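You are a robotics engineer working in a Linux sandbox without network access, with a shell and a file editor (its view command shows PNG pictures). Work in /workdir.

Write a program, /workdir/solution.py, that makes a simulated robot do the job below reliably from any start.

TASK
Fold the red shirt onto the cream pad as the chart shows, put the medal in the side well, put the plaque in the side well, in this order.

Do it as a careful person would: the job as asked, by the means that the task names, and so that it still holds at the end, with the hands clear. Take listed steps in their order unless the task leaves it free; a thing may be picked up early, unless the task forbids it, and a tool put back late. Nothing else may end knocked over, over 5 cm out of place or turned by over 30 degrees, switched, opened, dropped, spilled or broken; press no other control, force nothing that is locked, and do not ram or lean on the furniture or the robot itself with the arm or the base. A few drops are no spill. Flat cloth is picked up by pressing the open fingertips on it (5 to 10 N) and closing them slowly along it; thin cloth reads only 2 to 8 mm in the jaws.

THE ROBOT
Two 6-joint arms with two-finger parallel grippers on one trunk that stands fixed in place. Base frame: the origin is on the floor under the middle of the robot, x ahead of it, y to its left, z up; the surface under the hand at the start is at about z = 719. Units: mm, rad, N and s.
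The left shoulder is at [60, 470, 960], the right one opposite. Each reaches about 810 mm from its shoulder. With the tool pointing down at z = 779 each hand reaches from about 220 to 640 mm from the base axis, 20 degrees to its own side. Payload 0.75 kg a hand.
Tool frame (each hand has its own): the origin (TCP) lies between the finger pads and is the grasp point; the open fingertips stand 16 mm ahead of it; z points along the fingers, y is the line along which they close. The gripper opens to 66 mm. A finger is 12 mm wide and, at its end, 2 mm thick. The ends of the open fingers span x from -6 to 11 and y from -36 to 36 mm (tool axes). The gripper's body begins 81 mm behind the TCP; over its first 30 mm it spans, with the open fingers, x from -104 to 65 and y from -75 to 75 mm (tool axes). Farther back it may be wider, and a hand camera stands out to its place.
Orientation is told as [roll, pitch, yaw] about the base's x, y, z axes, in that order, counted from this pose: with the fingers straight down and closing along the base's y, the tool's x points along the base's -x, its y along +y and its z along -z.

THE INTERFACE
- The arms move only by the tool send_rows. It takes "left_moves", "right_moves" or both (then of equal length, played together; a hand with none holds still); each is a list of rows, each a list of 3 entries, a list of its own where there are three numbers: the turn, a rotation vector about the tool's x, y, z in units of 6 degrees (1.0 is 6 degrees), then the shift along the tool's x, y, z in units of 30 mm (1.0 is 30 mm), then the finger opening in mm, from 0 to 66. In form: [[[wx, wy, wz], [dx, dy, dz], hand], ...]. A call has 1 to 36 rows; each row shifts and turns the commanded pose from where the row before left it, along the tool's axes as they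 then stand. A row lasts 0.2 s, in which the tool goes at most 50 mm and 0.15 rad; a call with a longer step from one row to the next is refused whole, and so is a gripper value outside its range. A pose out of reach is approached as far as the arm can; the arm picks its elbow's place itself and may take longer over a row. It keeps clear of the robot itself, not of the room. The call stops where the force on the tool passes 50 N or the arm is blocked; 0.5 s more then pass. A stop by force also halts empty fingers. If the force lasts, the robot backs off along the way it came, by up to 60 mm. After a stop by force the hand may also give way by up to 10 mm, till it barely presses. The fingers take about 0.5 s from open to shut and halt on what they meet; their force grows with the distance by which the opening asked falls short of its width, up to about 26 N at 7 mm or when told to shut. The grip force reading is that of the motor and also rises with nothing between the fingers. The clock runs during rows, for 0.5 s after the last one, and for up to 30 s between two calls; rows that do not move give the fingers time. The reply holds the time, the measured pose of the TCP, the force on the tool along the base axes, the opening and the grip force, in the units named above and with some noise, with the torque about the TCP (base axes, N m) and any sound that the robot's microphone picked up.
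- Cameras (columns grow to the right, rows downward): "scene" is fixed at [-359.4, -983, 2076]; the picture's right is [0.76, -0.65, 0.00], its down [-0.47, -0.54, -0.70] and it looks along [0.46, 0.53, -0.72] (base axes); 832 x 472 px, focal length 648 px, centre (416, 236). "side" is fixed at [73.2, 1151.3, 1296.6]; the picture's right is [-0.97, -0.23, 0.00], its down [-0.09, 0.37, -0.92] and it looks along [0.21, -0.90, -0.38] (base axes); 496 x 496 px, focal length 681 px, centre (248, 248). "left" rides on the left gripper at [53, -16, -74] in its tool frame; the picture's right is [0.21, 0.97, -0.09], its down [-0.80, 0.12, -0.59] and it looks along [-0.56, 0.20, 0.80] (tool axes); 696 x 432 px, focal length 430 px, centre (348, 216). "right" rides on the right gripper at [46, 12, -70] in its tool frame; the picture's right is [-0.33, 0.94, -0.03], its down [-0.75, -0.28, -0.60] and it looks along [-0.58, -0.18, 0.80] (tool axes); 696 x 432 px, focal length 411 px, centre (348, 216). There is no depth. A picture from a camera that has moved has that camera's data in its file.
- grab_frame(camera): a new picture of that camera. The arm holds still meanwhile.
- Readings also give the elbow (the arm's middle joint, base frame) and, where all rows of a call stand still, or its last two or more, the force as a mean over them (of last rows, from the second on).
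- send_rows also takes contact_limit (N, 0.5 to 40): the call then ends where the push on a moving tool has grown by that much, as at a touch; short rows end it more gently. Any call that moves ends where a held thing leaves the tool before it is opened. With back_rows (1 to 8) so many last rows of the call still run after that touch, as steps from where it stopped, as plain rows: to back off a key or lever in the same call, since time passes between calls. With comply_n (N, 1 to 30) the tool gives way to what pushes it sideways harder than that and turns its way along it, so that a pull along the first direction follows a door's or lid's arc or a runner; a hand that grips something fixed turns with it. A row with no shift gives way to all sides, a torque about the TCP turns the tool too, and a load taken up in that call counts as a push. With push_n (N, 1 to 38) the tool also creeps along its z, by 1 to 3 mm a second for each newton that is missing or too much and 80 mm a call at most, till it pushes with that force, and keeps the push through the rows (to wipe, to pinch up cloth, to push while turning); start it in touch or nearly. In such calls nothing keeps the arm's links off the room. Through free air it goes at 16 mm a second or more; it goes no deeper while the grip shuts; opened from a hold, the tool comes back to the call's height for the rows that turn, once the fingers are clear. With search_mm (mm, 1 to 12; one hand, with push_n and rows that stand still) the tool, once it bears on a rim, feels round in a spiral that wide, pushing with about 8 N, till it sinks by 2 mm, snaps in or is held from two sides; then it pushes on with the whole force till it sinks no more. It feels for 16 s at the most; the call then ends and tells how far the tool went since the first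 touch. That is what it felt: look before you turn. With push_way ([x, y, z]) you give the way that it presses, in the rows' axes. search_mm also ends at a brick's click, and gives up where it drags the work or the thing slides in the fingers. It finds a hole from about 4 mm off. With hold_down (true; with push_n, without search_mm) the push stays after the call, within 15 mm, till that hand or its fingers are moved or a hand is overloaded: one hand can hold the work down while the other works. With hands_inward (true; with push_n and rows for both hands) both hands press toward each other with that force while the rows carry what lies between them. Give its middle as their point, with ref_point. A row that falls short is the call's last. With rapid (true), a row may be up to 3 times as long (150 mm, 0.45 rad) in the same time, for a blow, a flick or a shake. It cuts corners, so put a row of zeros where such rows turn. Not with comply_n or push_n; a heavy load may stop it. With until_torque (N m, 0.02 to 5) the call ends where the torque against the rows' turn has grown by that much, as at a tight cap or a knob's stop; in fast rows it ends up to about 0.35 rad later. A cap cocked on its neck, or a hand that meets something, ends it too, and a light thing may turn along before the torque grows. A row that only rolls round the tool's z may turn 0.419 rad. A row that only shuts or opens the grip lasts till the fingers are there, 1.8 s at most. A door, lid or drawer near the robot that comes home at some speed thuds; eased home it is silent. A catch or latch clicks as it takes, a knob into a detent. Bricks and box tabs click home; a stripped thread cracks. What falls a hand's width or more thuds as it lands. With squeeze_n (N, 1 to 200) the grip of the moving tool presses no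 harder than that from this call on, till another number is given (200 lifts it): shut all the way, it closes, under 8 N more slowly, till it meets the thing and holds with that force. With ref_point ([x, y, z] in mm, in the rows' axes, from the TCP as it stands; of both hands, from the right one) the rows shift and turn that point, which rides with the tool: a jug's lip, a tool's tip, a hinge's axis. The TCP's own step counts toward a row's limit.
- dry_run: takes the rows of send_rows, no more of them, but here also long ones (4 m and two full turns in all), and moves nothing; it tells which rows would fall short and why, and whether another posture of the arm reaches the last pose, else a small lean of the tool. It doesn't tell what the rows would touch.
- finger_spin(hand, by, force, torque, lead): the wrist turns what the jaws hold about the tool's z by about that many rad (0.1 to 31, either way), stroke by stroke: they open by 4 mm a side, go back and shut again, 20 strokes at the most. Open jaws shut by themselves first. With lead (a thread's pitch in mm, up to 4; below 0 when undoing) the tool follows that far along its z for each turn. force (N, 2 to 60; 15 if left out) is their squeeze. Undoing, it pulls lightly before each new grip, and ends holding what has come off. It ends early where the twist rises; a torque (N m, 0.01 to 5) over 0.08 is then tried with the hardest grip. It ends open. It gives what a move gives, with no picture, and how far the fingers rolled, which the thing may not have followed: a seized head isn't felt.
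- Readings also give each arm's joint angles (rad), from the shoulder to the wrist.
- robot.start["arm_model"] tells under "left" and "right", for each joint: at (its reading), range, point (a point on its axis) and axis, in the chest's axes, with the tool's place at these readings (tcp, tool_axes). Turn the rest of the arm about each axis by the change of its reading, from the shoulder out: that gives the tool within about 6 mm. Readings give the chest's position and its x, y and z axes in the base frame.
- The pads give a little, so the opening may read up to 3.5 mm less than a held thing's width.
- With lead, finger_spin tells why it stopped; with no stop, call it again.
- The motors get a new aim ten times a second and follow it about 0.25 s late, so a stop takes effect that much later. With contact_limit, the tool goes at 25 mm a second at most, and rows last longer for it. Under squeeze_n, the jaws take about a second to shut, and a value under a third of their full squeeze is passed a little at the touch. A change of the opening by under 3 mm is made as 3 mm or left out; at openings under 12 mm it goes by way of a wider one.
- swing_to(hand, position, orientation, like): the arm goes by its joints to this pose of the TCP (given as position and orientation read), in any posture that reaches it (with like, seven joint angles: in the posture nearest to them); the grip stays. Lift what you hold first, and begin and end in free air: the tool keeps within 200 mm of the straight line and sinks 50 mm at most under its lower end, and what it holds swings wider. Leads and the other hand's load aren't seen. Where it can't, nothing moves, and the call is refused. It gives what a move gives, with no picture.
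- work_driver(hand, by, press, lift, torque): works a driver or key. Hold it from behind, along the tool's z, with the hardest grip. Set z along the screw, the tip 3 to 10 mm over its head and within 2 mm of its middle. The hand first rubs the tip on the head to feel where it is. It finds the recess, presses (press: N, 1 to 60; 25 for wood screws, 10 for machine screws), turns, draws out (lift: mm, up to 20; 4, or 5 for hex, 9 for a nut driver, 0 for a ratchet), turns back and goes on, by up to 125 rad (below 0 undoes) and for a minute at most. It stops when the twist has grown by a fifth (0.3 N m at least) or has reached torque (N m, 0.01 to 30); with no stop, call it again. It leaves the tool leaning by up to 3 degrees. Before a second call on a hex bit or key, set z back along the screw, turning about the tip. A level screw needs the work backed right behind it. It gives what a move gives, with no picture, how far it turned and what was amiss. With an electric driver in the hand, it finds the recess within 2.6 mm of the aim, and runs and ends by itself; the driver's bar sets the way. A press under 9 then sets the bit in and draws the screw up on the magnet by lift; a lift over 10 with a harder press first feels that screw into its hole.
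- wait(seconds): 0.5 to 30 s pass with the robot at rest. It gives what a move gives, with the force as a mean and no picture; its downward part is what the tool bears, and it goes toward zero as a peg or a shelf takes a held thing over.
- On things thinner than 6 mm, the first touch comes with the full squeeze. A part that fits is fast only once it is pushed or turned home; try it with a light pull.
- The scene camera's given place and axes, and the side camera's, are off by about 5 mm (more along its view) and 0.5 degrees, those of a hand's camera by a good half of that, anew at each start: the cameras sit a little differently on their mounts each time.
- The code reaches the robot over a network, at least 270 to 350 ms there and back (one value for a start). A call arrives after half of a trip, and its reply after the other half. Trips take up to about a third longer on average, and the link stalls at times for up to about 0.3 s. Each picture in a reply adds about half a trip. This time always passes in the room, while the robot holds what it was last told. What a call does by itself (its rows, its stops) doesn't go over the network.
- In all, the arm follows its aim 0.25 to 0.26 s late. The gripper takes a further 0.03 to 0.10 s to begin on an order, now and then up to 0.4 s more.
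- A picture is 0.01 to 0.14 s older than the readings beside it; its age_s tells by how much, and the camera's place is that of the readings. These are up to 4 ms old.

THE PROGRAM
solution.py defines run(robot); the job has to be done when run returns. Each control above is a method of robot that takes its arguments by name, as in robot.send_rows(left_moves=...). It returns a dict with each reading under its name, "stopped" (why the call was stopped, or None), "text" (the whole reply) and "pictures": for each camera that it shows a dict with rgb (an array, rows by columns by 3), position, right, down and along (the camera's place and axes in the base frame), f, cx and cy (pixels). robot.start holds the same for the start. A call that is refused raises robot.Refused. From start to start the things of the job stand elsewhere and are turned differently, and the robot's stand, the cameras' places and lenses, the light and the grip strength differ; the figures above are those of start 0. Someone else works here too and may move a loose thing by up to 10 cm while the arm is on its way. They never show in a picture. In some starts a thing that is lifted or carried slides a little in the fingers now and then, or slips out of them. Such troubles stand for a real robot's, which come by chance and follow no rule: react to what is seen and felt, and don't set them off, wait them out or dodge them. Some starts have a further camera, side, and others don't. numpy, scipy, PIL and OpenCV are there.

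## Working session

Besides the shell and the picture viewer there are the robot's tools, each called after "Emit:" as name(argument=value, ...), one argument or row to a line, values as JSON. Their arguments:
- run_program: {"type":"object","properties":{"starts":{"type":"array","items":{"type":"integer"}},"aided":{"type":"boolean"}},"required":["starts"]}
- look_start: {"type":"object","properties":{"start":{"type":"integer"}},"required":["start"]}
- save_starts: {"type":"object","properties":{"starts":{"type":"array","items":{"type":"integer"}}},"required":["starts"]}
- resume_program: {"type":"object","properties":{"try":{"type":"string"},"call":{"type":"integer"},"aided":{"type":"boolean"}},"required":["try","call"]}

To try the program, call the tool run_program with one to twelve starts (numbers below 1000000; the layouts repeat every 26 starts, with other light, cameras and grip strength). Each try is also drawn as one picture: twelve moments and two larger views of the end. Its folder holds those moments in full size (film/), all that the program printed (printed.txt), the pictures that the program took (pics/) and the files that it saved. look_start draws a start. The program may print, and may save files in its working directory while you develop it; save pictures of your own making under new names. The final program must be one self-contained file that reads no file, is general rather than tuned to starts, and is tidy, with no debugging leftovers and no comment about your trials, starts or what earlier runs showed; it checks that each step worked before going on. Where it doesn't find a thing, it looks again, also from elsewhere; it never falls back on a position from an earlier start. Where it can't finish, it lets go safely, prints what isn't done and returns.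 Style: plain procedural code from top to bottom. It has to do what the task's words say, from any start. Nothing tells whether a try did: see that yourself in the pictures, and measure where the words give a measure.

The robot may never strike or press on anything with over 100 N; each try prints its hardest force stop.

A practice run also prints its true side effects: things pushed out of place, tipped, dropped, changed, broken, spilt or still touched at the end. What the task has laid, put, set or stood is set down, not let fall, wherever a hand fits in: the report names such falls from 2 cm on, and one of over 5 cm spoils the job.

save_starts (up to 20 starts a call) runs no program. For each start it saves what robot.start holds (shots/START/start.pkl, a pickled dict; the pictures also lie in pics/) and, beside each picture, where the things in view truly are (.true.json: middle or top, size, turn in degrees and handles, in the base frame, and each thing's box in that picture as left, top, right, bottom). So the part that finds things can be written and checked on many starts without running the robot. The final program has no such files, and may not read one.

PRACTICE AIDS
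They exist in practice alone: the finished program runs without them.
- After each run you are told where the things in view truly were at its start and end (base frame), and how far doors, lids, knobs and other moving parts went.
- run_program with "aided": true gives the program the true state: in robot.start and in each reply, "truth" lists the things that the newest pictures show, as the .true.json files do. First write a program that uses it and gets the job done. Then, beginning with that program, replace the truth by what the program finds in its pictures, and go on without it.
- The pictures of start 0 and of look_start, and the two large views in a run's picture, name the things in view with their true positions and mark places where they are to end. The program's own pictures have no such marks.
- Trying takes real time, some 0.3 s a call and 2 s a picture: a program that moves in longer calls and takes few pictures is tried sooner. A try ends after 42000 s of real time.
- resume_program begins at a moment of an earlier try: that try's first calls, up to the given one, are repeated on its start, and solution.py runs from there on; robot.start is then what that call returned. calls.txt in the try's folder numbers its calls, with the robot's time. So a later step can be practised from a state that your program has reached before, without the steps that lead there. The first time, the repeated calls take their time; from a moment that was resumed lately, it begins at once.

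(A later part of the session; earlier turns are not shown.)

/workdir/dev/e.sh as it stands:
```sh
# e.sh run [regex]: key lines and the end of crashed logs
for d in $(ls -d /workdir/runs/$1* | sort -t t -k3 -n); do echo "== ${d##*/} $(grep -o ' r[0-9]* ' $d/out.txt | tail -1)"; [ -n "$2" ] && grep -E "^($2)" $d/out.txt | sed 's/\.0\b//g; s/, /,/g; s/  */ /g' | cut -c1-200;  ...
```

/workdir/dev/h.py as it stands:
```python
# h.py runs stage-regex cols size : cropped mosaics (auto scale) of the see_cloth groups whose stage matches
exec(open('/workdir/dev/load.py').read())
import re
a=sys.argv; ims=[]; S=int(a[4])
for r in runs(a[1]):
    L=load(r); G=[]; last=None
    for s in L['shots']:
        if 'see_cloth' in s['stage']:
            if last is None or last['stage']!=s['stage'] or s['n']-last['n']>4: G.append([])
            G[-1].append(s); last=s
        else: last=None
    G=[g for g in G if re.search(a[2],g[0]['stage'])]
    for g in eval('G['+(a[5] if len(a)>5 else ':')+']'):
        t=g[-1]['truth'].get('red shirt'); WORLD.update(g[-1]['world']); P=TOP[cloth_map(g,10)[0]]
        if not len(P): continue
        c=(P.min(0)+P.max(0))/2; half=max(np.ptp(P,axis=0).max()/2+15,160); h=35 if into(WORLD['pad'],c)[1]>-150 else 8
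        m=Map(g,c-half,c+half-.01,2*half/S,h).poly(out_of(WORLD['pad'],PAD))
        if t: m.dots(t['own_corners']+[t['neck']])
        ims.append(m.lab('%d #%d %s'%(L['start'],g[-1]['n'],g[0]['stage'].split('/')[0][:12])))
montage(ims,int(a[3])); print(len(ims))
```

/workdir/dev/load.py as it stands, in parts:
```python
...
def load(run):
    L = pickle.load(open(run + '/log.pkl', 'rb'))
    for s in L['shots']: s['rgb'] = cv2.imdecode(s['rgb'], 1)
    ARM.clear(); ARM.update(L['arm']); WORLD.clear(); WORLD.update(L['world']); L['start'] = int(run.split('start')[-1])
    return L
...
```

Emit:
run_program(
  starts=[0,1,3,5,7,8,10,12,17,20,22,24],
  aided=true,
)

```text
start 0: the program ran to its end; ended at 315 s after 171 calls; force stops 0; side effects: none; picture: runs/045_start0/film.png
truly, at the start (base frame, mm): red shirt middle [338.0, -97.0, 741.0], its own corners (two of the hem, then the upper outer ends) [[286.0, -117.0, 722.0], [342.0, -92.0, 721.0], [366.0, -161.0, 720.0], [302.0, 21.0, 721.0]], the middle of its top edge [386.0, -65.0, 721.0], 22% lying open; medal middle [260.0, -348.0, 728.0], turned -116.0 degrees; side well top [426.0, 289.0, 725.0], turned -94.0 degrees; plaque middle [420.0, -305.0, 728.0], turned 114.0 degrees; shadow box middle [434.0, 399.0, 735.0], turned -94.0 degrees; folding chart middle [847.0, -248.0, 852.0], turned -98.0 degrees
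truly, at the end (base frame, mm): red shirt middle [438.0, 418.0, 750.0], its own corners (two of the hem, then the upper outer ends) [[496.0, 485.0, 746.0], [504.0, 387.0, 745.0], [509.0, 425.0, 742.0], [464.0, 367.0, 762.0]], the middle of its top edge [484.0, 362.0, 757.0], 29% lying open; medal middle [270.0, -480.0, 728.0], turned -98.0 degrees; side well top [426.0, 289.0, 725.0], turned -94.0 degrees; plaque middle [372.0, -495.0, 728.0], turned 83.0 degrees; shadow box middle [434.0, 399.0, 735.0], turned -94.0 degrees; spray bottle trigger middle [496.0, -743.0, 1084.0], turned to -0.0 degrees (shut 0.0, open 20.0); pad middle [437.0, 442.0, 733.0]; spray bottle middle [517.0, -772.0, 994.0], turned -54.0 degrees; large picture frame middle [717.0, 412.0, 726.0], turned 85.0 degrees; grey frame glass middle [717.0, 412.0, 726.0], turned 85.0 degrees; spotted backing board middle [717.0, 412.0, 723.0], turned 85.0 degrees
truly, parts that move: spray bottle trigger turns from 0 (shut) to 20 (open) degrees: -0 at the start, -0 to -0 on the way, -0 at the end; white frame strut turns from 0 (shut) to 38 (open) degrees: 38.4 at the start, 38.4 to 38.4 on the way, 38.4 at the end

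start 1: the program ran to its end; ended at 319 s after 177 calls; force stops 0; side effects: none; picture: runs/045_start1/film.png
truly, at the start (base frame, mm): red shirt middle [354.0, -26.0, 742.0], its own corners (two of the hem, then the upper outer ends) [[301.0, -45.0, 723.0], [358.0, -21.0, 722.0], [380.0, -91.0, 721.0], [321.0, 92.0, 721.0]], the middle of its top edge [403.0, 4.0, 722.0], 22% lying open; medal middle [426.0, -229.0, 730.0], turned -90.0 degrees; side well top [427.0, 333.0, 726.0], turned -92.0 degrees; plaque middle [267.0, -283.0, 729.0], turned 63.0 degrees
truly, at the end (base frame, mm): red shirt middle [422.0, 454.0, 752.0], its own corners (two of the hem, then the upper outer ends) [[458.0, 503.0, 745.0], [460.0, 414.0, 747.0], [472.0, 429.0, 744.0], [476.0, 397.0, 755.0]], the middle of its top edge [415.0, 416.0, 759.0], 28% lying open; medal middle [265.0, -436.0, 730.0], turned -96.0 degrees; side well top [427.0, 333.0, 726.0], turned -92.0 degrees; plaque middle [374.0, -445.0, 729.0], turned 85.0 degrees; shadow box middle [430.0, 443.0, 736.0], turned -92.0 degrees; pad middle [431.0, 486.0, 734.0]
truly, parts that move: white frame strut turns from 0 (shut) to 38 (open) degrees: 38.4 at the start, 38.4 to 38.4 on the way, 38.4 at the end

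start 3: the program ran to its end; ended at 302 s after 170 calls; force stops 0; side effects: none; picture: runs/045_start3/film.png
truly, at the start (base frame, mm): red shirt middle [361.0, -196.0, 749.0], its own corners (two of the hem, then the upper outer ends) [[306.0, -208.0, 730.0], [366.0, -191.0, 729.0], [379.0, -263.0, 729.0], [342.0, -74.0, 729.0]], the middle of its top edge [413.0, -171.0, 729.0], 22% lying open; medal middle [348.0, -421.0, 736.0], turned -106.0 degrees; side well top [385.0, 168.0, 733.0], turned -92.0 degrees; plaque middle [464.0, -389.0, 736.0], turned -51.0 degrees; shadow box middle [389.0, 278.0, 743.0], turned -92.0 degrees; pad middle [391.0, 321.0, 741.0]
truly, at the end (base frame, mm): red shirt middle [379.0, 323.0, 759.0], its own corners (two of the hem, then the upper outer ends) [[490.0, 377.0, 757.0], [472.0, 284.0, 753.0], [433.0, 340.0, 752.0], [393.0, 333.0, 758.0]], the middle of its top edge [479.0, 353.0, 755.0], 29% lying open; medal middle [290.0, -563.0, 736.0], turned -91.0 degrees; side well top [385.0, 168.0, 733.0], turned -92.0 degrees; plaque middle [398.0, -558.0, 736.0], turned -88.0 degrees; pad middle [391.0, 321.0, 741.0]; shadow box middle [389.0, 278.0, 743.0], turned -92.0 degrees
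truly, parts that move: white frame strut turns from 0 (shut) to 38 (open) degrees: 38.4 at the start, 38.4 to 38.4 on the way, 38.4 at the end; spray bottle trigger turns from 0 (shut) to 20 (open) degrees: -0 at the start, -0 to -0 on the way, -0 at the end

start 5: the program ran to its end; ended at 331 s after 175 calls; force stops 0; side effects: none; picture: runs/045_start5/film.png
truly, at the start (base frame, mm): red shirt middle [400.0, 58.0, 735.0], its own corners (two of the hem, then the upper outer ends) [[347.0, 41.0, 716.0], [405.0, 63.0, 715.0], [425.0, -7.0, 714.0], [370.0, 177.0, 715.0]], the middle of its top edge [450.0, 87.0, 715.0], 22% lying open; medal middle [268.0, -232.0, 723.0], turned -74.0 degrees; side well top [491.0, 334.0, 719.0], turned -103.0 degrees; plaque middle [396.0, -284.0, 722.0], turned -86.0 degrees
truly, at the end (base frame, mm): red shirt middle [522.0, 473.0, 745.0], its own corners (two of the hem, then the upper outer ends) [[624.0, 486.0, 740.0], [607.0, 398.0, 741.0], [556.0, 477.0, 741.0], [545.0, 458.0, 749.0]], the middle of its top edge [616.0, 446.0, 738.0], 28% lying open; medal middle [264.0, -414.0, 723.0], turned -104.0 degrees; side well top [491.0, 334.0, 719.0], turned -103.0 degrees; plaque middle [364.0, -437.0, 722.0], turned -102.0 degrees; spray bottle trigger middle [472.0, -702.0, 1079.0], turned to -0.0 degrees (shut 0.0, open 20.0); pad middle [526.0, 483.0, 727.0]; shadow box middle [516.0, 441.0, 729.0], turned -103.0 degrees; spray bottle middle [477.0, -738.0, 988.0], turned -82.0 degrees
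truly, parts that move: spray bottle trigger turns from 0 (shut) to 20 (open) degrees: -0 at the start, -0 to -0 on the way, -0 at the end; white frame strut turns from 0 (shut) to 38 (open) degrees: 38.4 at the start, 38.4 to 38.4 on the way, 38.4 at the end

start 7: the program ran to its end; ended at 310 s after 170 calls; force stops 0; side effects: none; picture: runs/045_start7/film.png
truly, at the start (base frame, mm): red shirt middle [350.0, 160.0, 738.0], its own corners (two of the hem, then the upper outer ends) [[295.0, 149.0, 719.0], [355.0, 165.0, 717.0], [367.0, 92.0, 717.0], [334.0, 282.0, 717.0]], the middle of its top edge [403.0, 183.0, 718.0], 22% lying open; medal middle [244.0, -200.0, 726.0], turned -119.0 degrees; side well top [393.0, 459.0, 722.0], turned -99.0 degrees; plaque middle [400.0, -154.0, 725.0], turned 161.0 degrees; shadow box middle [411.0, 568.0, 732.0], turned -99.0 degrees; pad middle [418.0, 611.0, 730.0]
truly, at the end (base frame, mm): red shirt middle [427.0, 553.0, 748.0], its own corners (two of the hem, then the upper outer ends) [[463.0, 670.0, 744.0], [458.0, 464.0, 730.0], [480.0, 478.0, 732.0], [493.0, 498.0, 746.0]], the middle of its top edge [415.0, 506.0, 758.0], 31% lying open; medal middle [265.0, -312.0, 726.0], turned -99.0 degrees; side well top [393.0, 459.0, 722.0], turned -99.0 degrees; plaque middle [373.0, -327.0, 725.0], turned 81.0 degrees; spray bottle middle [560.0, -674.0, 991.0], turned -4.0 degrees; shadow box middle [411.0, 568.0, 732.0], turned -99.0 degrees; pad middle [418.0, 611.0, 730.0]
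truly, parts that move: white frame strut turns from 0 (shut) to 38 (open) degrees: 38.4 at the start, 38.4 to 38.4 on the way, 38.4 at the end

start 8: the program ran to its end; ended at 344 s after 181 calls; force stops 0; side effects: none; picture: runs/045_start8/film.png
truly, at the start (base frame, mm): red shirt middle [399.0, -20.0, 746.0], its own corners (two of the hem, then the upper outer ends) [[344.0, -24.0, 727.0], [405.0, -16.0, 726.0], [408.0, -90.0, 726.0], [400.0, 103.0, 726.0]], the middle of its top edge [455.0, -4.0, 726.0], 22% lying open; medal middle [324.0, -254.0, 735.0], turned -107.0 degrees; side well top [395.0, 351.0, 730.0], turned -89.0 degrees; plaque middle [437.0, -257.0, 733.0], turned -157.0 degrees; shadow box middle [392.0, 461.0, 740.0], turned -89.0 degrees
truly, at the end (base frame, mm): red shirt middle [389.0, 462.0, 761.0], its own corners (two of the hem, then the upper outer ends) [[420.0, 539.0, 752.0], [437.0, 399.0, 760.0], [461.0, 387.0, 754.0], [426.0, 392.0, 773.0]], the middle of its top edge [417.0, 417.0, 775.0], 27% lying open; medal middle [282.0, -430.0, 735.0], turned -90.0 degrees; side well top [395.0, 351.0, 730.0], turned -89.0 degrees; plaque middle [385.0, -426.0, 733.0], turned 90.0 degrees; shadow box middle [392.0, 461.0, 740.0], turned -89.0 degrees; pad middle [391.0, 504.0, 738.0]; large picture frame middle [679.0, 522.0, 732.0], turned 93.0 degrees; grey frame glass middle [679.0, 522.0, 731.0], turned 93.0 degrees; spotted backing board middle [679.0, 522.0, 729.0], turned 93.0 degrees
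truly, parts that move: spray bottle trigger turns from 0 (shut) to 20 (open) degrees: -0 at the start, -0 to -0 on the way, -0 at the end; white frame strut turns from 0 (shut) to 38 (open) degrees: 38.4 at the start, 38.4 to 38.4 on the way, 38.4 at the end

start 10: the program ran to its end; ended at 237 s after 141 calls; force stops 0; side effects: none; picture: runs/045_start10/film.png
truly, at the start (base frame, mm): red shirt middle [467.0, 54.0, 734.0], its own corners (two of the hem, then the upper outer ends) [[420.0, 24.0, 715.0], [470.0, 60.0, 714.0], [507.0, -3.0, 713.0], [408.0, 162.0, 714.0]], the middle of its top edge [507.0, 94.0, 714.0], 22% lying open; medal middle [409.0, -233.0, 723.0], turned -64.0 degrees; side well top [412.0, 411.0, 718.0], turned -70.0 degrees; plaque middle [588.0, -181.0, 721.0], turned 99.0 degrees; shadow box middle [374.0, 514.0, 728.0], turned -70.0 degrees; pad middle [359.0, 555.0, 726.0]
truly, at the end (base frame, mm): red shirt middle [466.0, -66.0, 720.0], its own corners (two of the hem, then the upper outer ends) [[397.0, 135.0, 727.0], [544.0, 157.0, 725.0], [583.0, -143.0, 740.0], [452.0, -162.0, 719.0]], the middle of its top edge [468.0, -255.0, 714.0], 64% lying open; medal middle [386.0, -369.0, 723.0], turned -81.0 degrees; side well top [412.0, 411.0, 718.0], turned -70.0 degrees; plaque middle [491.0, -352.0, 721.0], turned -80.0 degrees; large picture frame middle [631.0, 635.0, 719.0], turned 102.0 degrees; grey frame glass middle [631.0, 635.0, 719.0], turned 102.0 degrees; spotted backing board middle [631.0, 635.0, 717.0], turned 102.0 degrees
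truly, parts that move: spray bottle trigger turns from 0 (shut) to 20 (open) degrees: -0 at the start, -0 to -0 on the way, -0 at the end; white frame strut turns from 0 (shut) to 38 (open) degrees: 38.4 at the start, 38.4 to 38.4 on the way, 38.4 at the end
crashed

start 12: the program ran to its end; ended at 326 s after 181 calls; force stops 0; side effects: none; picture: runs/045_start12/film.png
truly, at the start (base frame, mm): red shirt middle [414.0, 35.0, 749.0], its own corners (two of the hem, then the upper outer ends) [[363.0, 13.0, 730.0], [419.0, 41.0, 729.0], [446.0, -28.0, 729.0], [373.0, 151.0, 729.0]], the middle of its top edge [461.0, 69.0, 729.0], 22% lying open; medal middle [425.0, -251.0, 736.0], turned -93.0 degrees; side well top [476.0, 341.0, 734.0], turned -100.0 degrees; plaque middle [254.0, -218.0, 736.0], turned -84.0 degrees; shadow box middle [495.0, 450.0, 744.0], turned -100.0 degrees; pad middle [502.0, 492.0, 742.0]
truly, at the end (base frame, mm): red shirt middle [514.0, 447.0, 760.0], its own corners (two of the hem, then the upper outer ends) [[538.0, 524.0, 754.0], [548.0, 428.0, 755.0], [546.0, 265.0, 733.0], [553.0, 408.0, 759.0]], the middle of its top edge [499.0, 437.0, 762.0], 30% lying open; medal middle [274.0, -371.0, 736.0], turned -104.0 degrees; side well top [476.0, 341.0, 734.0], turned -100.0 degrees; plaque middle [382.0, -393.0, 736.0], turned -102.0 degrees; spray bottle middle [504.0, -678.0, 1002.0], turned -57.0 degrees; shadow box middle [495.0, 450.0, 744.0], turned -100.0 degrees; pad middle [502.0, 492.0, 742.0]
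truly, parts that move: white frame strut turns from 0 (shut) to 38 (open) degrees: 38.4 at the start, 38.4 to 38.4 on the way, 38.4 at the end

start 17: the program ran to its end; ended at 189 s after 101 calls; force stops 0; side effects: none; picture: runs/045_start17/film.png
truly, at the start (base frame, mm): red shirt middle [491.0, 34.0, 747.0], its own corners (two of the hem, then the upper outer ends) [[458.0, -11.0, 728.0], [492.0, 41.0, 727.0], [550.0, -4.0, 726.0], [397.0, 113.0, 727.0]], the middle of its top edge [514.0, 87.0, 727.0], 22% lying open; medal middle [444.0, -271.0, 736.0], turned -47.0 degrees; side well top [402.0, 383.0, 731.0], turned -73.0 degrees; plaque middle [649.0, -212.0, 734.0], turned 84.0 degrees
truly, at the end (base frame, mm): red shirt middle [479.0, -49.0, 734.0], its own corners (two of the hem, then the upper outer ends) [[392.0, 129.0, 736.0], [564.0, 149.0, 727.0], [687.0, -84.0, 737.0], [506.0, -128.0, 732.0]], the middle of its top edge [476.0, -223.0, 727.0], 63% lying open; medal middle [464.0, -377.0, 736.0], turned -76.0 degrees; side well top [402.0, 383.0, 731.0], turned -73.0 degrees; plaque middle [564.0, -354.0, 734.0], turned -76.0 degrees
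truly, parts that move: spray bottle trigger turns from 0 (shut) to 20 (open) degrees: -0 at the start, -0 to -0 on the way, -0 at the end
crashed

start 20: the program ran to its end; ended at 134 s after 73 calls; force stops 0; side effects: none; picture: runs/045_start20/film.png
truly, at the start (base frame, mm): red shirt middle [392.0, -164.0, 735.0], its own corners (two of the hem, then the upper outer ends) [[336.0, -162.0, 716.0], [398.0, -161.0, 715.0], [392.0, -234.0, 714.0], [406.0, -42.0, 715.0]], the middle of its top edge [449.0, -155.0, 715.0], 22% lying open; medal middle [351.0, -366.0, 722.0], turned -94.0 degrees; side well top [519.0, 235.0, 719.0], turned -101.0 degrees; plaque middle [482.0, -394.0, 721.0], turned 78.0 degrees
truly, at the end (base frame, mm): red shirt middle [692.0, -27.0, 730.0], its own corners (two of the hem, then the upper outer ends) [[625.0, 103.0, 717.0], [797.0, -113.0, 721.0], [818.0, -209.0, 746.0], [547.0, 158.0, 720.0]], the middle of its top edge [757.0, 24.0, 715.0], 34% lying open; medal middle [262.0, -517.0, 722.0], turned -104.0 degrees; side well top [519.0, 235.0, 719.0], turned -101.0 degrees; plaque middle [360.0, -542.0, 721.0], turned 78.0 degrees; pad middle [548.0, 386.0, 727.0]; shadow box middle [540.0, 344.0, 729.0], turned -101.0 degrees; folding chart middle [871.0, -371.0, 846.0], turned -105.0 degrees
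truly, parts that move: spray bottle trigger turns from 0 (shut) to 20 (open) degrees: -0 at the start, -0 to -0 on the way, -0 at the end
crashed

start 22: the program ran to its end; ended at 321 s after 183 calls; force stops 0; side effects: none; picture: runs/045_start22/film.png
truly, at the start (base frame, mm): red shirt middle [394.0, -115.0, 747.0], its own corners (two of the hem, then the upper outer ends) [[340.0, -129.0, 728.0], [399.0, -110.0, 727.0], [415.0, -181.0, 727.0], [371.0, 6.0, 727.0]], the middle of its top edge [446.0, -88.0, 727.0], 22% lying open; medal middle [222.0, -353.0, 735.0], turned -83.0 degrees; side well top [433.0, 174.0, 731.0], turned -95.0 degrees; plaque middle [333.0, -424.0, 735.0], turned 118.0 degrees; shadow box middle [442.0, 284.0, 741.0], turned -95.0 degrees
truly, at the end (base frame, mm): red shirt middle [470.0, 258.0, 760.0], its own corners (two of the hem, then the upper outer ends) [[471.0, 404.0, 754.0], [485.0, 344.0, 752.0], [522.0, 70.0, 727.0], [487.0, 180.0, 743.0]], the middle of its top edge [472.0, 223.0, 762.0], 33% lying open; medal middle [277.0, -516.0, 735.0], turned 169.0 degrees; side well top [433.0, 174.0, 731.0], turned -95.0 degrees; plaque middle [382.0, -537.0, 735.0], turned 80.0 degrees; shadow box middle [442.0, 284.0, 741.0], turned -95.0 degrees; pad middle [446.0, 327.0, 739.0]; spray bottle middle [470.0, -823.0, 1000.0], turned -76.0 degrees

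start 24: the program ran to its end; ended at 161 s after 93 calls; force stops 0; side effects: none; picture: runs/045_start24/film.png
truly, at the start (base frame, mm): red shirt middle [517.0, 45.0, 735.0], its own corners (two of the hem, then the upper outer ends) [[466.0, 22.0, 716.0], [521.0, 51.0, 715.0], [549.0, -17.0, 715.0], [473.0, 160.0, 715.0]], the middle of its top edge [563.0, 80.0, 715.0], 22% lying open; medal middle [389.0, -242.0, 722.0], turned -114.0 degrees; side well top [562.0, 307.0, 719.0], turned -93.0 degrees; plaque middle [538.0, -277.0, 722.0], turned -96.0 degrees
truly, at the end (base frame, mm): red shirt middle [701.0, 23.0, 727.0], its own corners (two of the hem, then the upper outer ends) [[624.0, 162.0, 715.0], [776.0, -82.0, 715.0], [829.0, -173.0, 726.0], [586.0, 233.0, 719.0]], the middle of its top edge [761.0, 59.0, 715.0], 35% lying open; medal middle [328.0, -434.0, 722.0], turned 175.0 degrees; side well top [562.0, 307.0, 719.0], turned -93.0 degrees; plaque middle [433.0, -445.0, 722.0], turned -95.0 degrees; shadow box middle [568.0, 417.0, 729.0], turned -93.0 degrees; pad middle [570.0, 460.0, 727.0]; folding chart middle [985.0, -201.0, 846.0], turned -98.0 degrees
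crashed
```

```bash
cd /workdir && python3 dev/h.py 045 'fold_far|turn_strip|fold_in|tow|centre' 10 200; sh dev/e.sh 045 'variant|onpad' | cut -c1-220
```

```text
44
== 045_start0  r2343 
variant 0 1.5 0.7 70 60
onpad [ -5.1 -16.05] 3.4377467707849805 [185.56 225.46] [[48,49],[63,-48],[65,-10],[25,-71],[45,-75]]
== 045_start1  r2474 
variant 1 0 0.7 40 60
onpad [-20.03 -28.44] -14.89690267340138 [189.57 216.4 ] [[27,16],[31,-73],[43,-57],[48,-89],[-14,-72]]
== 045_start3  r2176 
variant 3 1.5 0 70 60
onpad [-5.48 0.17] 4.0107045659158045 [209.43 205.1 ] [[101,64],[87,-30],[46,24],[6,16],[91,40]]
== 045_start5  r 
variant 5 0 0 70 60
onpad [ -0.34 -14.23] -5.156620156177377 [204.84 199.55] [[98,23],[101,-66],[34,-1],[27,-22],[99,-17]]
== 045_start7  r2470 
variant 7 0 0.7 70 85
onpad [ 12.19 -43.32] -2.291831180523257 [185.62 251.11] [[28,67],[58,-137],[77,-120],[87,-98],[8,-103]]
== 045_start8  r2467 
variant 8 0 0 40 60
onpad [-23.34 -33.98] -24.63718519062538 [175.05 183.57] [[30,36],[44,-104],[68,-117],[33,-111],[25,-86]]
== 045_start10  r 
variant 10 1.5 0.7 40 85
#141 shot 47 right fold_in_half/see_folded/see_cloth/look S [[397,135,727],[544,157,725],[583,-143,740],[452,-162,719],[468,-255,714]] top 753
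half [ 498.67 -202.01   -0.09] [ 52.13 103.  ] [[-132.0, 327.0], [13.0, 362.0], [79.0, 66.0], [-50.0, 36.0], [-26.0, -56.0]]
<run_path>.Trouble: a place to grip is out of reach
== 045_start12  r2567 
variant 12 0 0 70 85
onpad [ 14.25 -27.95] -3.437746770784904 [168.24 228.09] [[20,45],[47,-48],[75,-208],[56,-67],[-2,-48]]
== 045_start17  r1253 
variant 17 1.5 0 40 85
 [ 139.46 -272.33]
 [ 101.51 -364.44]]
<run_path>.Trouble: a place to grip is out of reach
== 045_start20  r 
variant 20 0 0.7 40 85
#72 t133 r622 lay_and_fold_near_side/see_spread/see_cloth/look/swing | r [ 606 -116  339] e[ 0 -3 -5] F[-4 -2 -2] w66.1 | l [331 420 288] e[1 0 0] F[1 0 2] w65.5 
#73 shot 26 right lay_and_fold_near_side/see_spread/see_cloth/look S [[625,103,717],[797,-113,721],[818,-209,746],[547,158,720],[757,24,715]] top 773
<run_path>.Trouble: the shirt does not lie spread
== 045_start22  r2338 
variant 22 0 0.7 70 85
onpad [ 16.56 -57.15] 34.37746770784946 [169.26 272.72] [[18,81],[38,22],[99,-247],[54,-141],[36,-99]]
== 045_start24  r 
variant 24 0 0 40 60
#92 t161 r776 lay_and_fold_near_side/see_spread/see_cloth/look/swing | r [ 704 -199  324] e[  2  -4 -11] F[6 3 1] w65.9 
#93 shot 31 right lay_and_fold_near_side/see_spread/see_cloth/look S [[624,162,715],[776,-82,715],[829,-173,726],[586,233,719],[761,59,715]] top 767
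<run_path>.Trouble: the shirt does not lie spread
```

View /workdir/tmp/m.png

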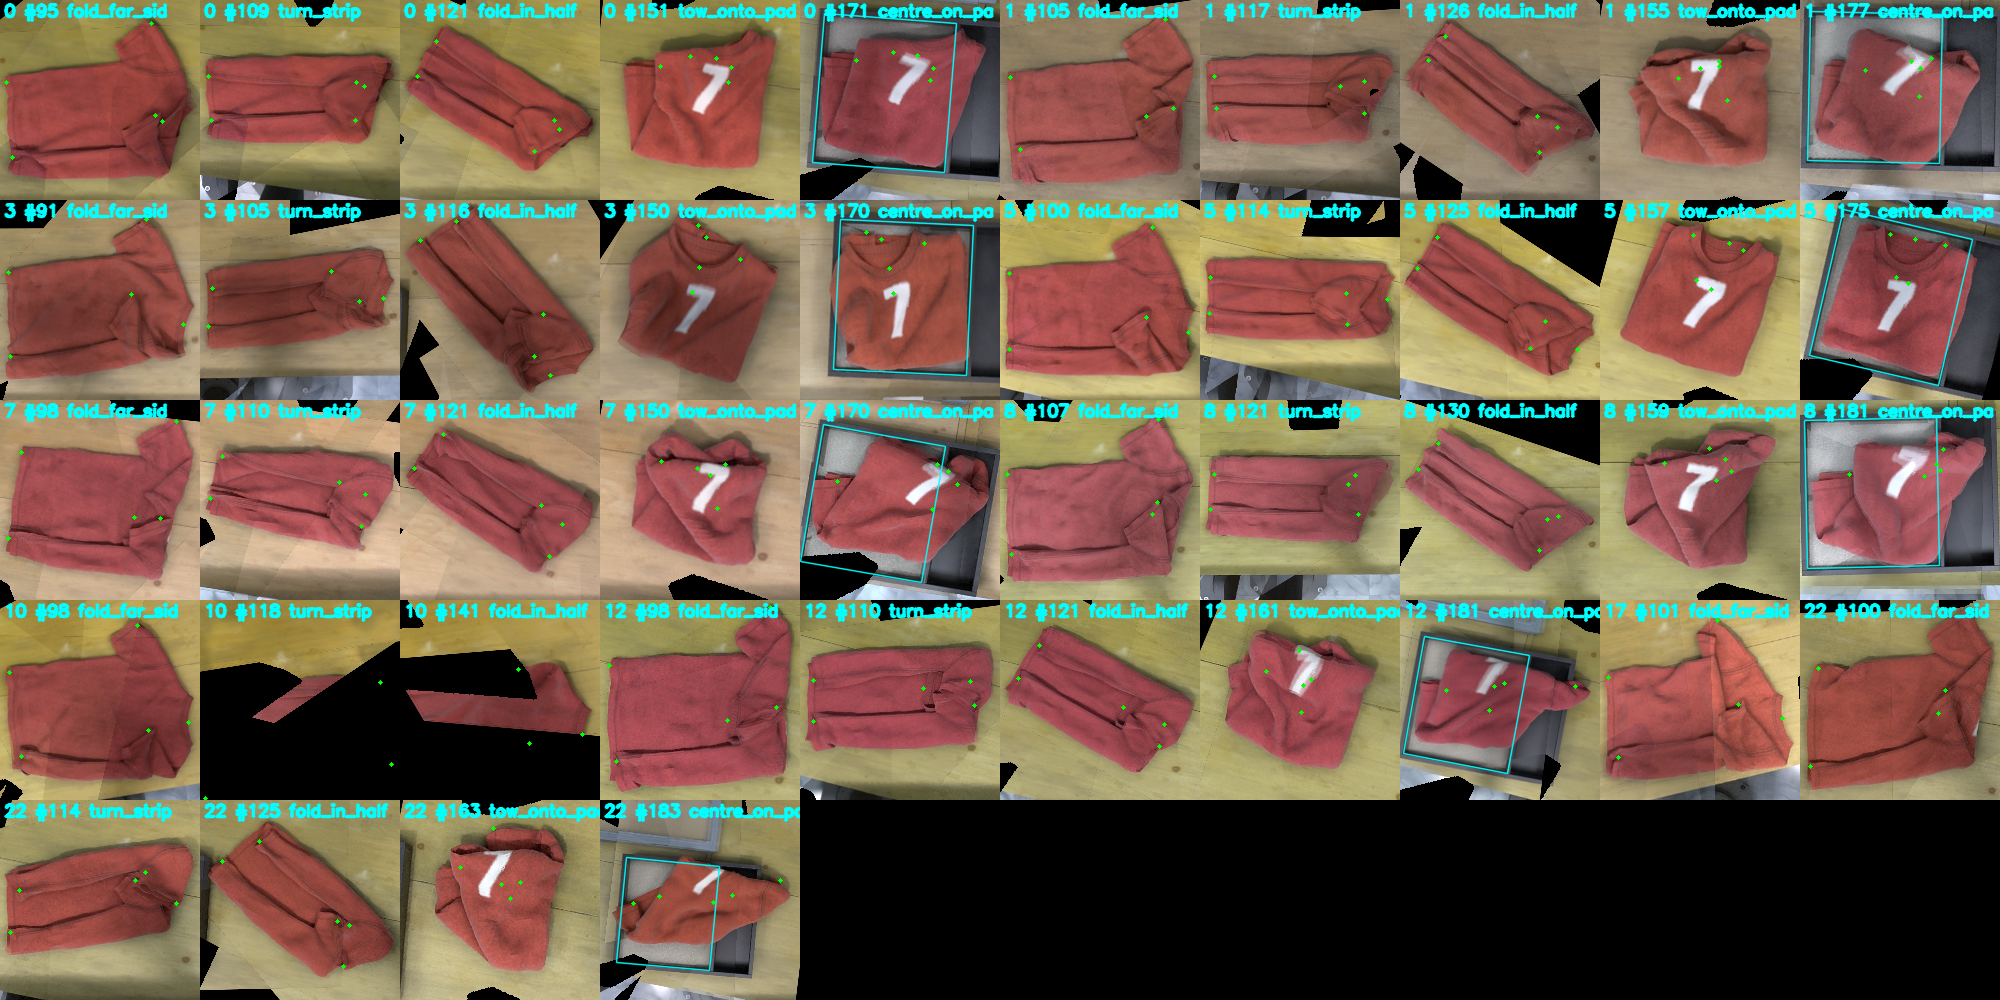

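```bash
cd /workdir && grep -A7 '^lay1' runs/045_start20/out.txt | cut -c1-330; grep -A7 '^lay1' runs/045_start24/out.txt | cut -c1-330; grep -A40 '^far' runs/045_start10/out.txt | cut -c1-260; grep -E -A5 '^(far|strip)' runs/045_start17/out.txt | cut -c1-260
```

```text
lay1 [613.64 129.43] [333.52  -8.57   0.71] 16.73474892203717
#65 t119 r527 lay_by_sleeves/move | l [454  86 403] e[ 6 -2  3] F[-4  5 -3] w2.6 | r [ 739 -252  399] e[ 3 -3 -1] F[-6 -1 -2] w2.3 
#66 t121 r573 lay_by_sleeves/move | l [532 154 297] e[198 162 282] F[ 3 -1  1] w2.6 | r [ 805 -185  302] e[0 0 0] F[-3 -3  1] w2.3 {'right hand out of reach, approached as far as the arm can': 'row 7 (row 7: the arm is stretched; short by 9.0 mm and 0.017 rad)'}
#67 t124 r614 lay_by_sleeves/let_go/move | l [519 144 378] e[0 0 0] F[-4  2 -2] w33.6 | r [ 799 -192  384] e[ 3 -4 -8] F[6 3 0] w34.2 {'left hand out of reach, approached as far as the arm can': 'row 6 (row 6: the arm is stretched; short by 15.0 mm and 0.0 rad)'}
#68 t127 r616 lay_and_fold_near_side/see_spread/see_cloth/look/swing | l [497  49 337] e[ 0  0 -5] F[ 4 -4  1] w65.5 | r [ 332 -420  286] e[ 2  0 -2] F[2 0 1] w34.2 
#69 shot 24 left lay_and_fold_near_side/see_spread/see_cloth/look S [[625,103,717],[797,-113,721],[818,-209,746],[547,158,720],[757,24,715]] top 773
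#70 t129 r619 lay_and_fold_near_side/see_spread/see_cloth/look/swing | l [657  89 319] e[ 1  5 -2] F[-4  2  0] w65.5 
#71 shot 25 left lay_and_fold_near_side/see_spread/see_cloth/look S [[625,103,717],[797,-113,721],[818,-209,746],[547,158,720],[757,24,715]] top 773
lay1 [646.6 190. ] [363.69  52.67   0.7 ] 14.518108765817601
#83 t144 r688 lay_by_sleeves/move | l [481 147 399] e[ 3 -2 -1] F[-5  3 -4] w2.3 | r [ 769 -190  399] e[ 4  0 -1] F[-6 -3 -2] w2.3 
#84 t146 r729 lay_by_sleeves/move | l [571 221 316] e[207 168 301] F[ 6 -2  1] w2.3 | r [ 784 -142  338] e[0 0 0] F[0 2 1] w2.3 {'right hand out of reach, approached as far as the arm can': 'row 6 (row 6: the arm is stretched; short by 22.0 mm and 0.017 rad)'}
#85 t149 r764 lay_by_sleeves/let_go/move | l [561 218 373] e[198 165 268] F[-4  2 -3] w34.3 | r [ 787 -144  352] e[0 0 0] F[ 0  0 -1] w34.3 {'right hand out of reach, approached as far as the arm can': 'row 4 (row 4: the arm is stretched; short by 17.0 mm and 0.07 rad)'}
#86 t150 r766 lay_and_fold_near_side/see_spread/see_cloth/look/swing | l [571 212 389] e[0 0 0] F[-4  2 -1] w65.9 | r [ 784 -180  356] e[454 240  69] F[ 4  4 -2] w34.3 {'left hand out of reach, approached as far as the arm can': 'row 1 (row 1: the arm is stretched; short by 4.0 mm and 0.035 rad)'}
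#87 shot 28 left lay_and_fold_near_side/see_spread/see_cloth/look S [[624,162,715],[776,-82,715],[829,-173,726],[586,233,719],[761,59,715]] top 767
#88 t154 r769 lay_and_fold_near_side/see_spread/see_cloth/look/swing | l [613 180 337] e[ 4  2 -7] F[ 6 -4  2] w65.9 
#89 shot 29 left lay_and_fold_near_side/see_spread/see_cloth/look S [[624,162,715],[776,-82,715],[829,-173,726],[586,233,719],[761,59,715]] top 767
far [334.85 157.66   0.01] collar 120.30628851108894 D,B [[ 250.49   -0.  ]
 [ 360.94 -297.29]] truth [[  52.86  -29.19]
 [ 243.13   -3.09]
 [ 347.19 -297.15]
 [ 108.95 -319.77]
 [ 125.03 -411.93]]
#99 t189 r1202 fold_far_side/pinch/swing | l [538 212 113] e[ 2  0 -2] F[-4  2  0] w66.0 | r [ 547 -218  111] e[-1  0 -4] F[ 4  2 -2] w66.0 
#100 shot 34 left fold_far_side/pinch/cloth_shift S [[388,129,724],[578,157,714],[685,-136,713],[447,-161,720],[464,-253,714]] top 743
shift left [ 2 -2] likeness 0.97 seen 0.94
#101 shot 35 right fold_far_side/pinch/cloth_shift S [[388,129,724],[578,157,714],[685,-136,713],[447,-161,720],[464,-253,714]] top 743
shift right [8 4] likeness 0.88 seen 0.81
#102 t193 r1205 fold_far_side/pinch/touch_down/move | l [586 146  28] e[0 3 0] F[1 0 1] w38.1 | r [ 690 -134   28] e[-2  0  0] F[-5 -2  2] w38.1 
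#103 t194 r1220 fold_far_side/pinch/touch_down/move | l [590 141   3] e[ 4 -2  4] F[-6  3  4] w38.1 | r [ 694 -132    6] e[3 2 3] F[-1  0  4] w38.1 
#104 t196 r1263 fold_far_side/pinch | l [590 137   2] e[ 4 -5  6] F[-4  3  6] w2.4 | r [ 695 -129    6] e[3 5 7] F[1 2 6] w3.9 
#105 t198 r1296 fold_far_side/move | l [565 140  14] e[ 30  -2 -20] F[ 6 -3 -2] w2.4 | r [ 659 -135   27] e[0 0 0] F[-1 -1 -2] w3.9 {'right hand out of reach, approached as far as the arm can': 'row 3 (row 3: joint 4 at its end (1 is at the shoulder); short by
#106 t199 r1319 fold_far_side/move | l [550 142  13] e[ 80   0 -77] F[ 4 -3 -2] w2.4 | r [ 595 -131   55] e[0 0 0] F[ 6  3 -3] w3.9 {'right hand out of reach, approached as far as the arm can': 'row 3 (row 3: joint 4 at its end (1 is at the shoulder); short by
#107 t201 r1342 turn_strip/see_folded/see_cloth/look/swing | r [ 581 -114   89] e[0 0 0] F[ 0  0 -1] w66.0 | l [547 187  43] e[ 217 -233 -243] F[ 2 -2 -1] w20.4 {'right hand out of reach, approached as far as the arm can': 'row 1 (row 1: joint 4 at its end (1 
#108 shot 36 right turn_strip/see_folded/see_cloth/look S [[398,135,727],[560,158,725],[584,-145,740],[452,-162,719],[468,-255,714]] top 753
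#109 t203 r1348 turn_strip/see_folded/see_cloth/look/swing | r [ 588 -104  127] e[0 0 0] F[ 1  0 -3] w66.0 {'right hand out of reach, approached as far as the arm can': 'row 2 (row 2: joint 4, 6 at its end (1 is at the shoulder); short by 18.0 mm and 0.209 rad
#110 shot 37 right turn_strip/see_folded/see_cloth/look S [[398,135,727],[560,158,725],[584,-145,740],[452,-162,719],[468,-255,714]] top 753
#111 t204 r1350 turn_strip/see_folded/see_cloth/look/swing | r [ 588 -104  130] e[0 0 0] F[ 0  0 -2] w66.0 {'right hand out of reach, approached as far as the arm can': 'row 1 (row 1: joint 4, 6 at its end (1 is at the shoulder); short by 36.0 mm and 0.279 rad
#112 shot 38 right turn_strip/see_folded/see_cloth/look S [[398,135,727],[560,158,725],[584,-145,740],[452,-162,719],[468,-255,714]] top 753
#113 t206 r1353 turn_strip/see_folded/see_cloth/look/swing | r [ 588 -102  131] e[0 0 0] F[ 2  1 -1] w66.0 {'right hand out of reach, approached as far as the arm can': 'row 1 (row 1: joint 4, 6 at its end (1 is at the shoulder); short by 32.0 mm and 0.262 rad
#114 shot 39 right turn_strip/see_folded/see_cloth/look S [[398,135,727],[560,158,725],[584,-145,740],[452,-162,719],[468,-255,714]] top 753
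#115 t207 r1355 turn_strip/see_folded/see_cloth/look/swing | r [ 587 -100  135] e[0 0 0] F[ 1  1 -2] w66.0 {'right hand out of reach, approached as far as the arm can': 'row 1 (row 1: joint 4, 6 at its end (1 is at the shoulder); short by 32.0 mm and 0.262 rad
#116 shot 40 right turn_strip/see_folded/see_cloth/look S [[398,135,727],[560,158,725],[584,-145,740],[452,-162,719],[468,-255,714]] top 753
#117 t209 r1357 turn_strip/see_folded/see_cloth/look/swing | r [ 586 -100  135] e[0 0 0] F[ 1  1 -2] w66.0 {'right hand out of reach, approached as far as the arm can': 'row 1 (row 1: joint 6 at its end (1 is at the shoulder); short by 32.0 mm and 0.262 rad)'}
#118 shot 41 right turn_strip/see_folded/see_cloth/look S [[398,135,727],[560,158,725],[584,-145,740],[452,-162,719],[468,-255,714]] top 753
turn [556.87 -16.25   2.16] [117.88  26.69] [400.  -90.    0.5] [[214.0, 48.0], [143.0, -100.0], [-122.0, 49.0], [-63.0, 168.0], [-149.0, 207.0]]
#119 t212 r1360 turn_strip/swing | l [553  84  63] e[  2  91 -37] F[-5  4  1] w0.0 | r [590 -96 146] e[0 0 0] F[-3 -2  0] w0.0 {'right hand out of reach, approached as far as the arm can': 'row 2 (row 2: joint 6 at its end (1 is at the shoulder); short by 10.0
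#120 t213 r1361 turn_strip/touch_down/move | l [554  83  61] e[ 3 90 31] F[-4  4  1] w0.0 | r [585 -85 130] e[0 0 0] F[-3 -3  2] w0.0 {'right hand out of reach, approached as far as the arm can': 'row 1 (row 1: joint 6 at its end (1 is at the shoulder); short 
#121 t214 r1366 turn_strip/touch_down/move | l [525  92   3] e[-26 100   3] F[ 4 -1 10] w0.0 | r [583 -78 113] e[0 0 0] F[-4 -3  1] w0.0 {'right hand out of reach, approached as far as the arm can': 'row 1 (row 1: joint 6 at its end (1 is at the shoulder); sho
#122 t215 r1380 turn_strip/touch_down/move | r [581 -78  99] e[-2  0 -9] F[-3 -3  1] w0.0 
#123 t216 r1393 turn_strip/touch_down/move | r [582 -77  97] e[-1  1 -6] F[0 0 1] w0.0 
#124 t217 r1408 turn_strip/touch_down/move | r [583 -77  94] e[ 0  0 -4] F[1 1 2] w0.0 
#125 t218 r1424 turn_strip/touch_down/move | r [582 -77  89] e[-1  0 -4] F[0 0 0] w0.0 
#126 t219 r1441 turn_strip/move | l [515  91   3] e[ 97 171   3] F[ 6 -1  7] w0.0 | r [576 -71  84] e[0 0 0] F[-4 -4  1] w0.0 {'right hand out of reach, approached as far as the arm can': 'row 1 (row 1: joint 6 at its end (1 is at the shoulder); short by 24.0 
#127 t220 r1465 turn_strip/move | l [500  86  69] e[ 82 167 -21] F[ 0  0 -3] w0.0 | r [575 -69 131] e[0 0 0] F[-1  0 -2] w0.0 {'right hand out of reach, approached as far as the arm can': 'row 3 (row 3: joint 6 at its end (1 is at the shoulder); short by 32.0 
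#128 t222 r1468 fold_in_half/see_folded/see_cloth/look/swing | r [ 551 -192  216] e[0 0 0] F[3 3 0] w0.0 {'right hand out of reach, approached as far as the arm can': 'row 4 (row 4: joint 4, 6 at its end (1 is at the shoulder); short by 49.0 mm and 0.087 rad)'
#129 t224 r1470 fold_in_half/see_folded/see_cloth/look/swing | r [ 549 -191  216] e[0 0 0] F[4 2 0] w65.7 {'right hand out of reach, approached as far as the arm can': 'row 1 (row 1: joint 4, 6 at its end (1 is at the shoulder); short by 38.0 mm and 0.279 rad)
#130 t227 r1472 fold_in_half/see_folded/see_cloth/look/swing | l [383 651 341] e[ 53 231  56] F[4 1 2] w0.0 
strip [343.08 125.89   0.08] [ 56. 570.]
#91 t164 r983 lay_and_fold_near_side/move | l [605 127 457] e[ 2 -3 -3] F[-4  2 -3] w2.3 | r [ 625 -169  497] e[-1  5  0] F[-5 -2 -3] w2.3 
#94 t172 r1099 lay_and_fold_near_side/move | l [322 110  55] e[-2  1  3] F[ 1 -1  1] w2.3 | r [ 291 -200  121] e[2 0 3] F[ 2  4 -1] w2.3 
#95 t180 r1246 lay_and_fold_near_side/move | l [409 117  92] e[-1  2  2] F[-1 -1 -2] w20.3 | r [ 529 -184   91] e[ 2 -2  1] F[ 0  0 -2] w20.3 
#96 t182 r1248 fold_far_side/see_cloth/look/swing | r [ 467 -117  398] e[0 0 0] F[ 1  0 -2] w66.1 | l [331 419 275] e[ 1 -1  0] F[ 2 -1  0] w20.3 
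#97 shot 32 right fold_far_side/see_cloth/look S [[392,129,736],[564,149,727],[687,-84,737],[506,-128,732],[476,-223,727]] top 766
--
far [343.92 131.5    0.09] collar 78.78601419192185 D,B [[ 229.66   -0.  ]
 [ 326.15 -233.67]] truth [[  47.69   -6.58]
 [ 220.77   -1.25]
 [ 323.54 -243.85]
 [ 139.46 -272.33]
 [ 101.51 -364.44]]
```

```bash
cd /workdir && python3 - <<'E'
import pickle
s=pickle.load(open('shots/0/start.pkl','rb'))
m=s['arm_model']['right']
print({k:(v if k!='joints' else [(j['at'],j['range']) for j in v]) for k,v in m.items()})
E
grep -h -o "hand out of reach[^}]*" runs/04[0-5]*/out.txt | sed 's/row [0-9]*//g; s/short by.*//; s/approached as far as the arm can//' | sort | uniq -c; grep -n "inverse(" src/*.py | grep -v '\[0\]' | cut -c1-170; sed -n 64,68p runs/045_start20/calls.txt | cut -c1-300
```

```text
{'at': [0.43249, 0.21921, 0.0, 1.54217, 0.00105, 1.40377, 0.42953], 'range': [[-3.05433, 3.05433], [-1.81514, 1.22173], [0.0, 0.0], [0.03491, 3.10669], [-3.05433, 3.05433], [-1.8326, 2.19911], [-3.05433, 3.05433]], 'point': [[60.0, -470.0, -48.1], [60.0, -470.0, 0.0], [60.0, -470.0, 0.0], [172.0, -418.3, 279.9], [350.3, -336.0, 242.0], [439.5, -294.8, 223.0], [437.2, -295.7, 118.3]], 'axis': [[0.0, 0.0, 1.0], [-0.4192, 0.9079, 0.0], [0.0, 0.0, 0.0], [-0.4192, 0.9079, 0.0], [0.8914, 0.4116, -0.1895], [-0.419, 0.908, 0.001], [-0.0219, -0.009, -0.9997]], 'slides': [False, False, False, False, False, False, False], 'tcp': [435.1, -296.6, 23.3], 'tool_axes': [[-0.9998, -0.0019, 0.0211], [-0.0021, 1.0, -0.0089], [-0.0211, -0.009, -0.9997]]}
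      1 hand out of reach, 
      8 hand out of reach, ': " (: the arm would meet the robot's body; 
      1 hand out of reach, ': ' (: joint 2 at its end (1 is at the shoulder); 
      3 hand out of reach, ': ' (: joint 4 at its end (1 is at the shoulder); 
     10 hand out of reach, ': ' (: joint 4, 6 at its end (1 is at the shoulder); 
      6 hand out of reach, ': ' (: joint 6 at its end (1 is at the shoulder); 
      8 hand out of reach, ': ' (: the arm is stretched; 
src/a_arm.py:113:def inverse(hand, pose):
src/a_arm.py:167:    return inverse(hand, pose)[1] > 0.06 and deck_gap(pose) > 15
src/a_arm.py:181:            if inverse(hand, (point, R))[1] > spare:
src/b_cam.py:42:            q, spare = inverse(hand, pose)
64 114.7 s send_rows
65 118.8 s send_rows
66 121.4 s send_rows
67 123.7 s send_rows
68 127.2 s send_rows
```

```bash
cd /workdir && cat dev/z.py; python3 dev/h.py 045 'lay_and|fold_far' 8 250; cp tmp/m.png tmp/m1.png;  python3 dev/z.py 045 'pics/*scene' 0:1 6 300
```

```text
# z.py run glob slice cols [size]: crops round the shirt, enlarged
import sys, glob, os, cv2, numpy as np
a=sys.argv; S=int(a[5]) if len(a)>5 else 450; ims=[]
for run in sorted(glob.glob(f'/workdir/runs/{a[1]}*')):
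    fs=[f for f in sorted(glob.glob(run+'/'+a[2]+'.png')) if not os.path.basename(f).startswith('000')]
    for f in eval('fs['+a[3]+']'):
        im=cv2.imread(f); b,g,r=im.astype(float).transpose(2,0,1)+5
        m=cv2.morphologyEx(((r>1.6*g)&(r>1.5*b)&(g<1.45*b)).astype(np.uint8),cv2.MORPH_OPEN,np.ones((3,3)))
        n,l,st,_=cv2.connectedComponentsWithStats(cv2.dilate(m,np.ones((5,5))))
        if n<2: continue
        x,y,w,h,_=st[1+st[1:,4].argmax()]; s=max(w,h)*1.35+30
        k=S/s; M=np.array([[k,0,S/2-k*(x+w/2)],[0,k,S/2-k*(y+h/2)]])
        c=cv2.warpAffine(im,M,(S,S),flags=cv2.INTER_CUBIC); c=(255*(c/255.)**0.7).astype(np.uint8)
        cv2.putText(c,run.split('start')[-1]+' '+os.path.basename(f)[:-4],(4,18),0,0.6,(0,255,255),2,cv2.LINE_AA); ims.append(c)
c=int(a[4])
while len(ims)%c: ims.append(0*ims[0])
cv2.imwrite('/workdir/tmp/m.png',np.vstack([np.hstack(ims[i:i+c]) for i in range(0,len(ims),c)])); print(len(ims))
22
12
```

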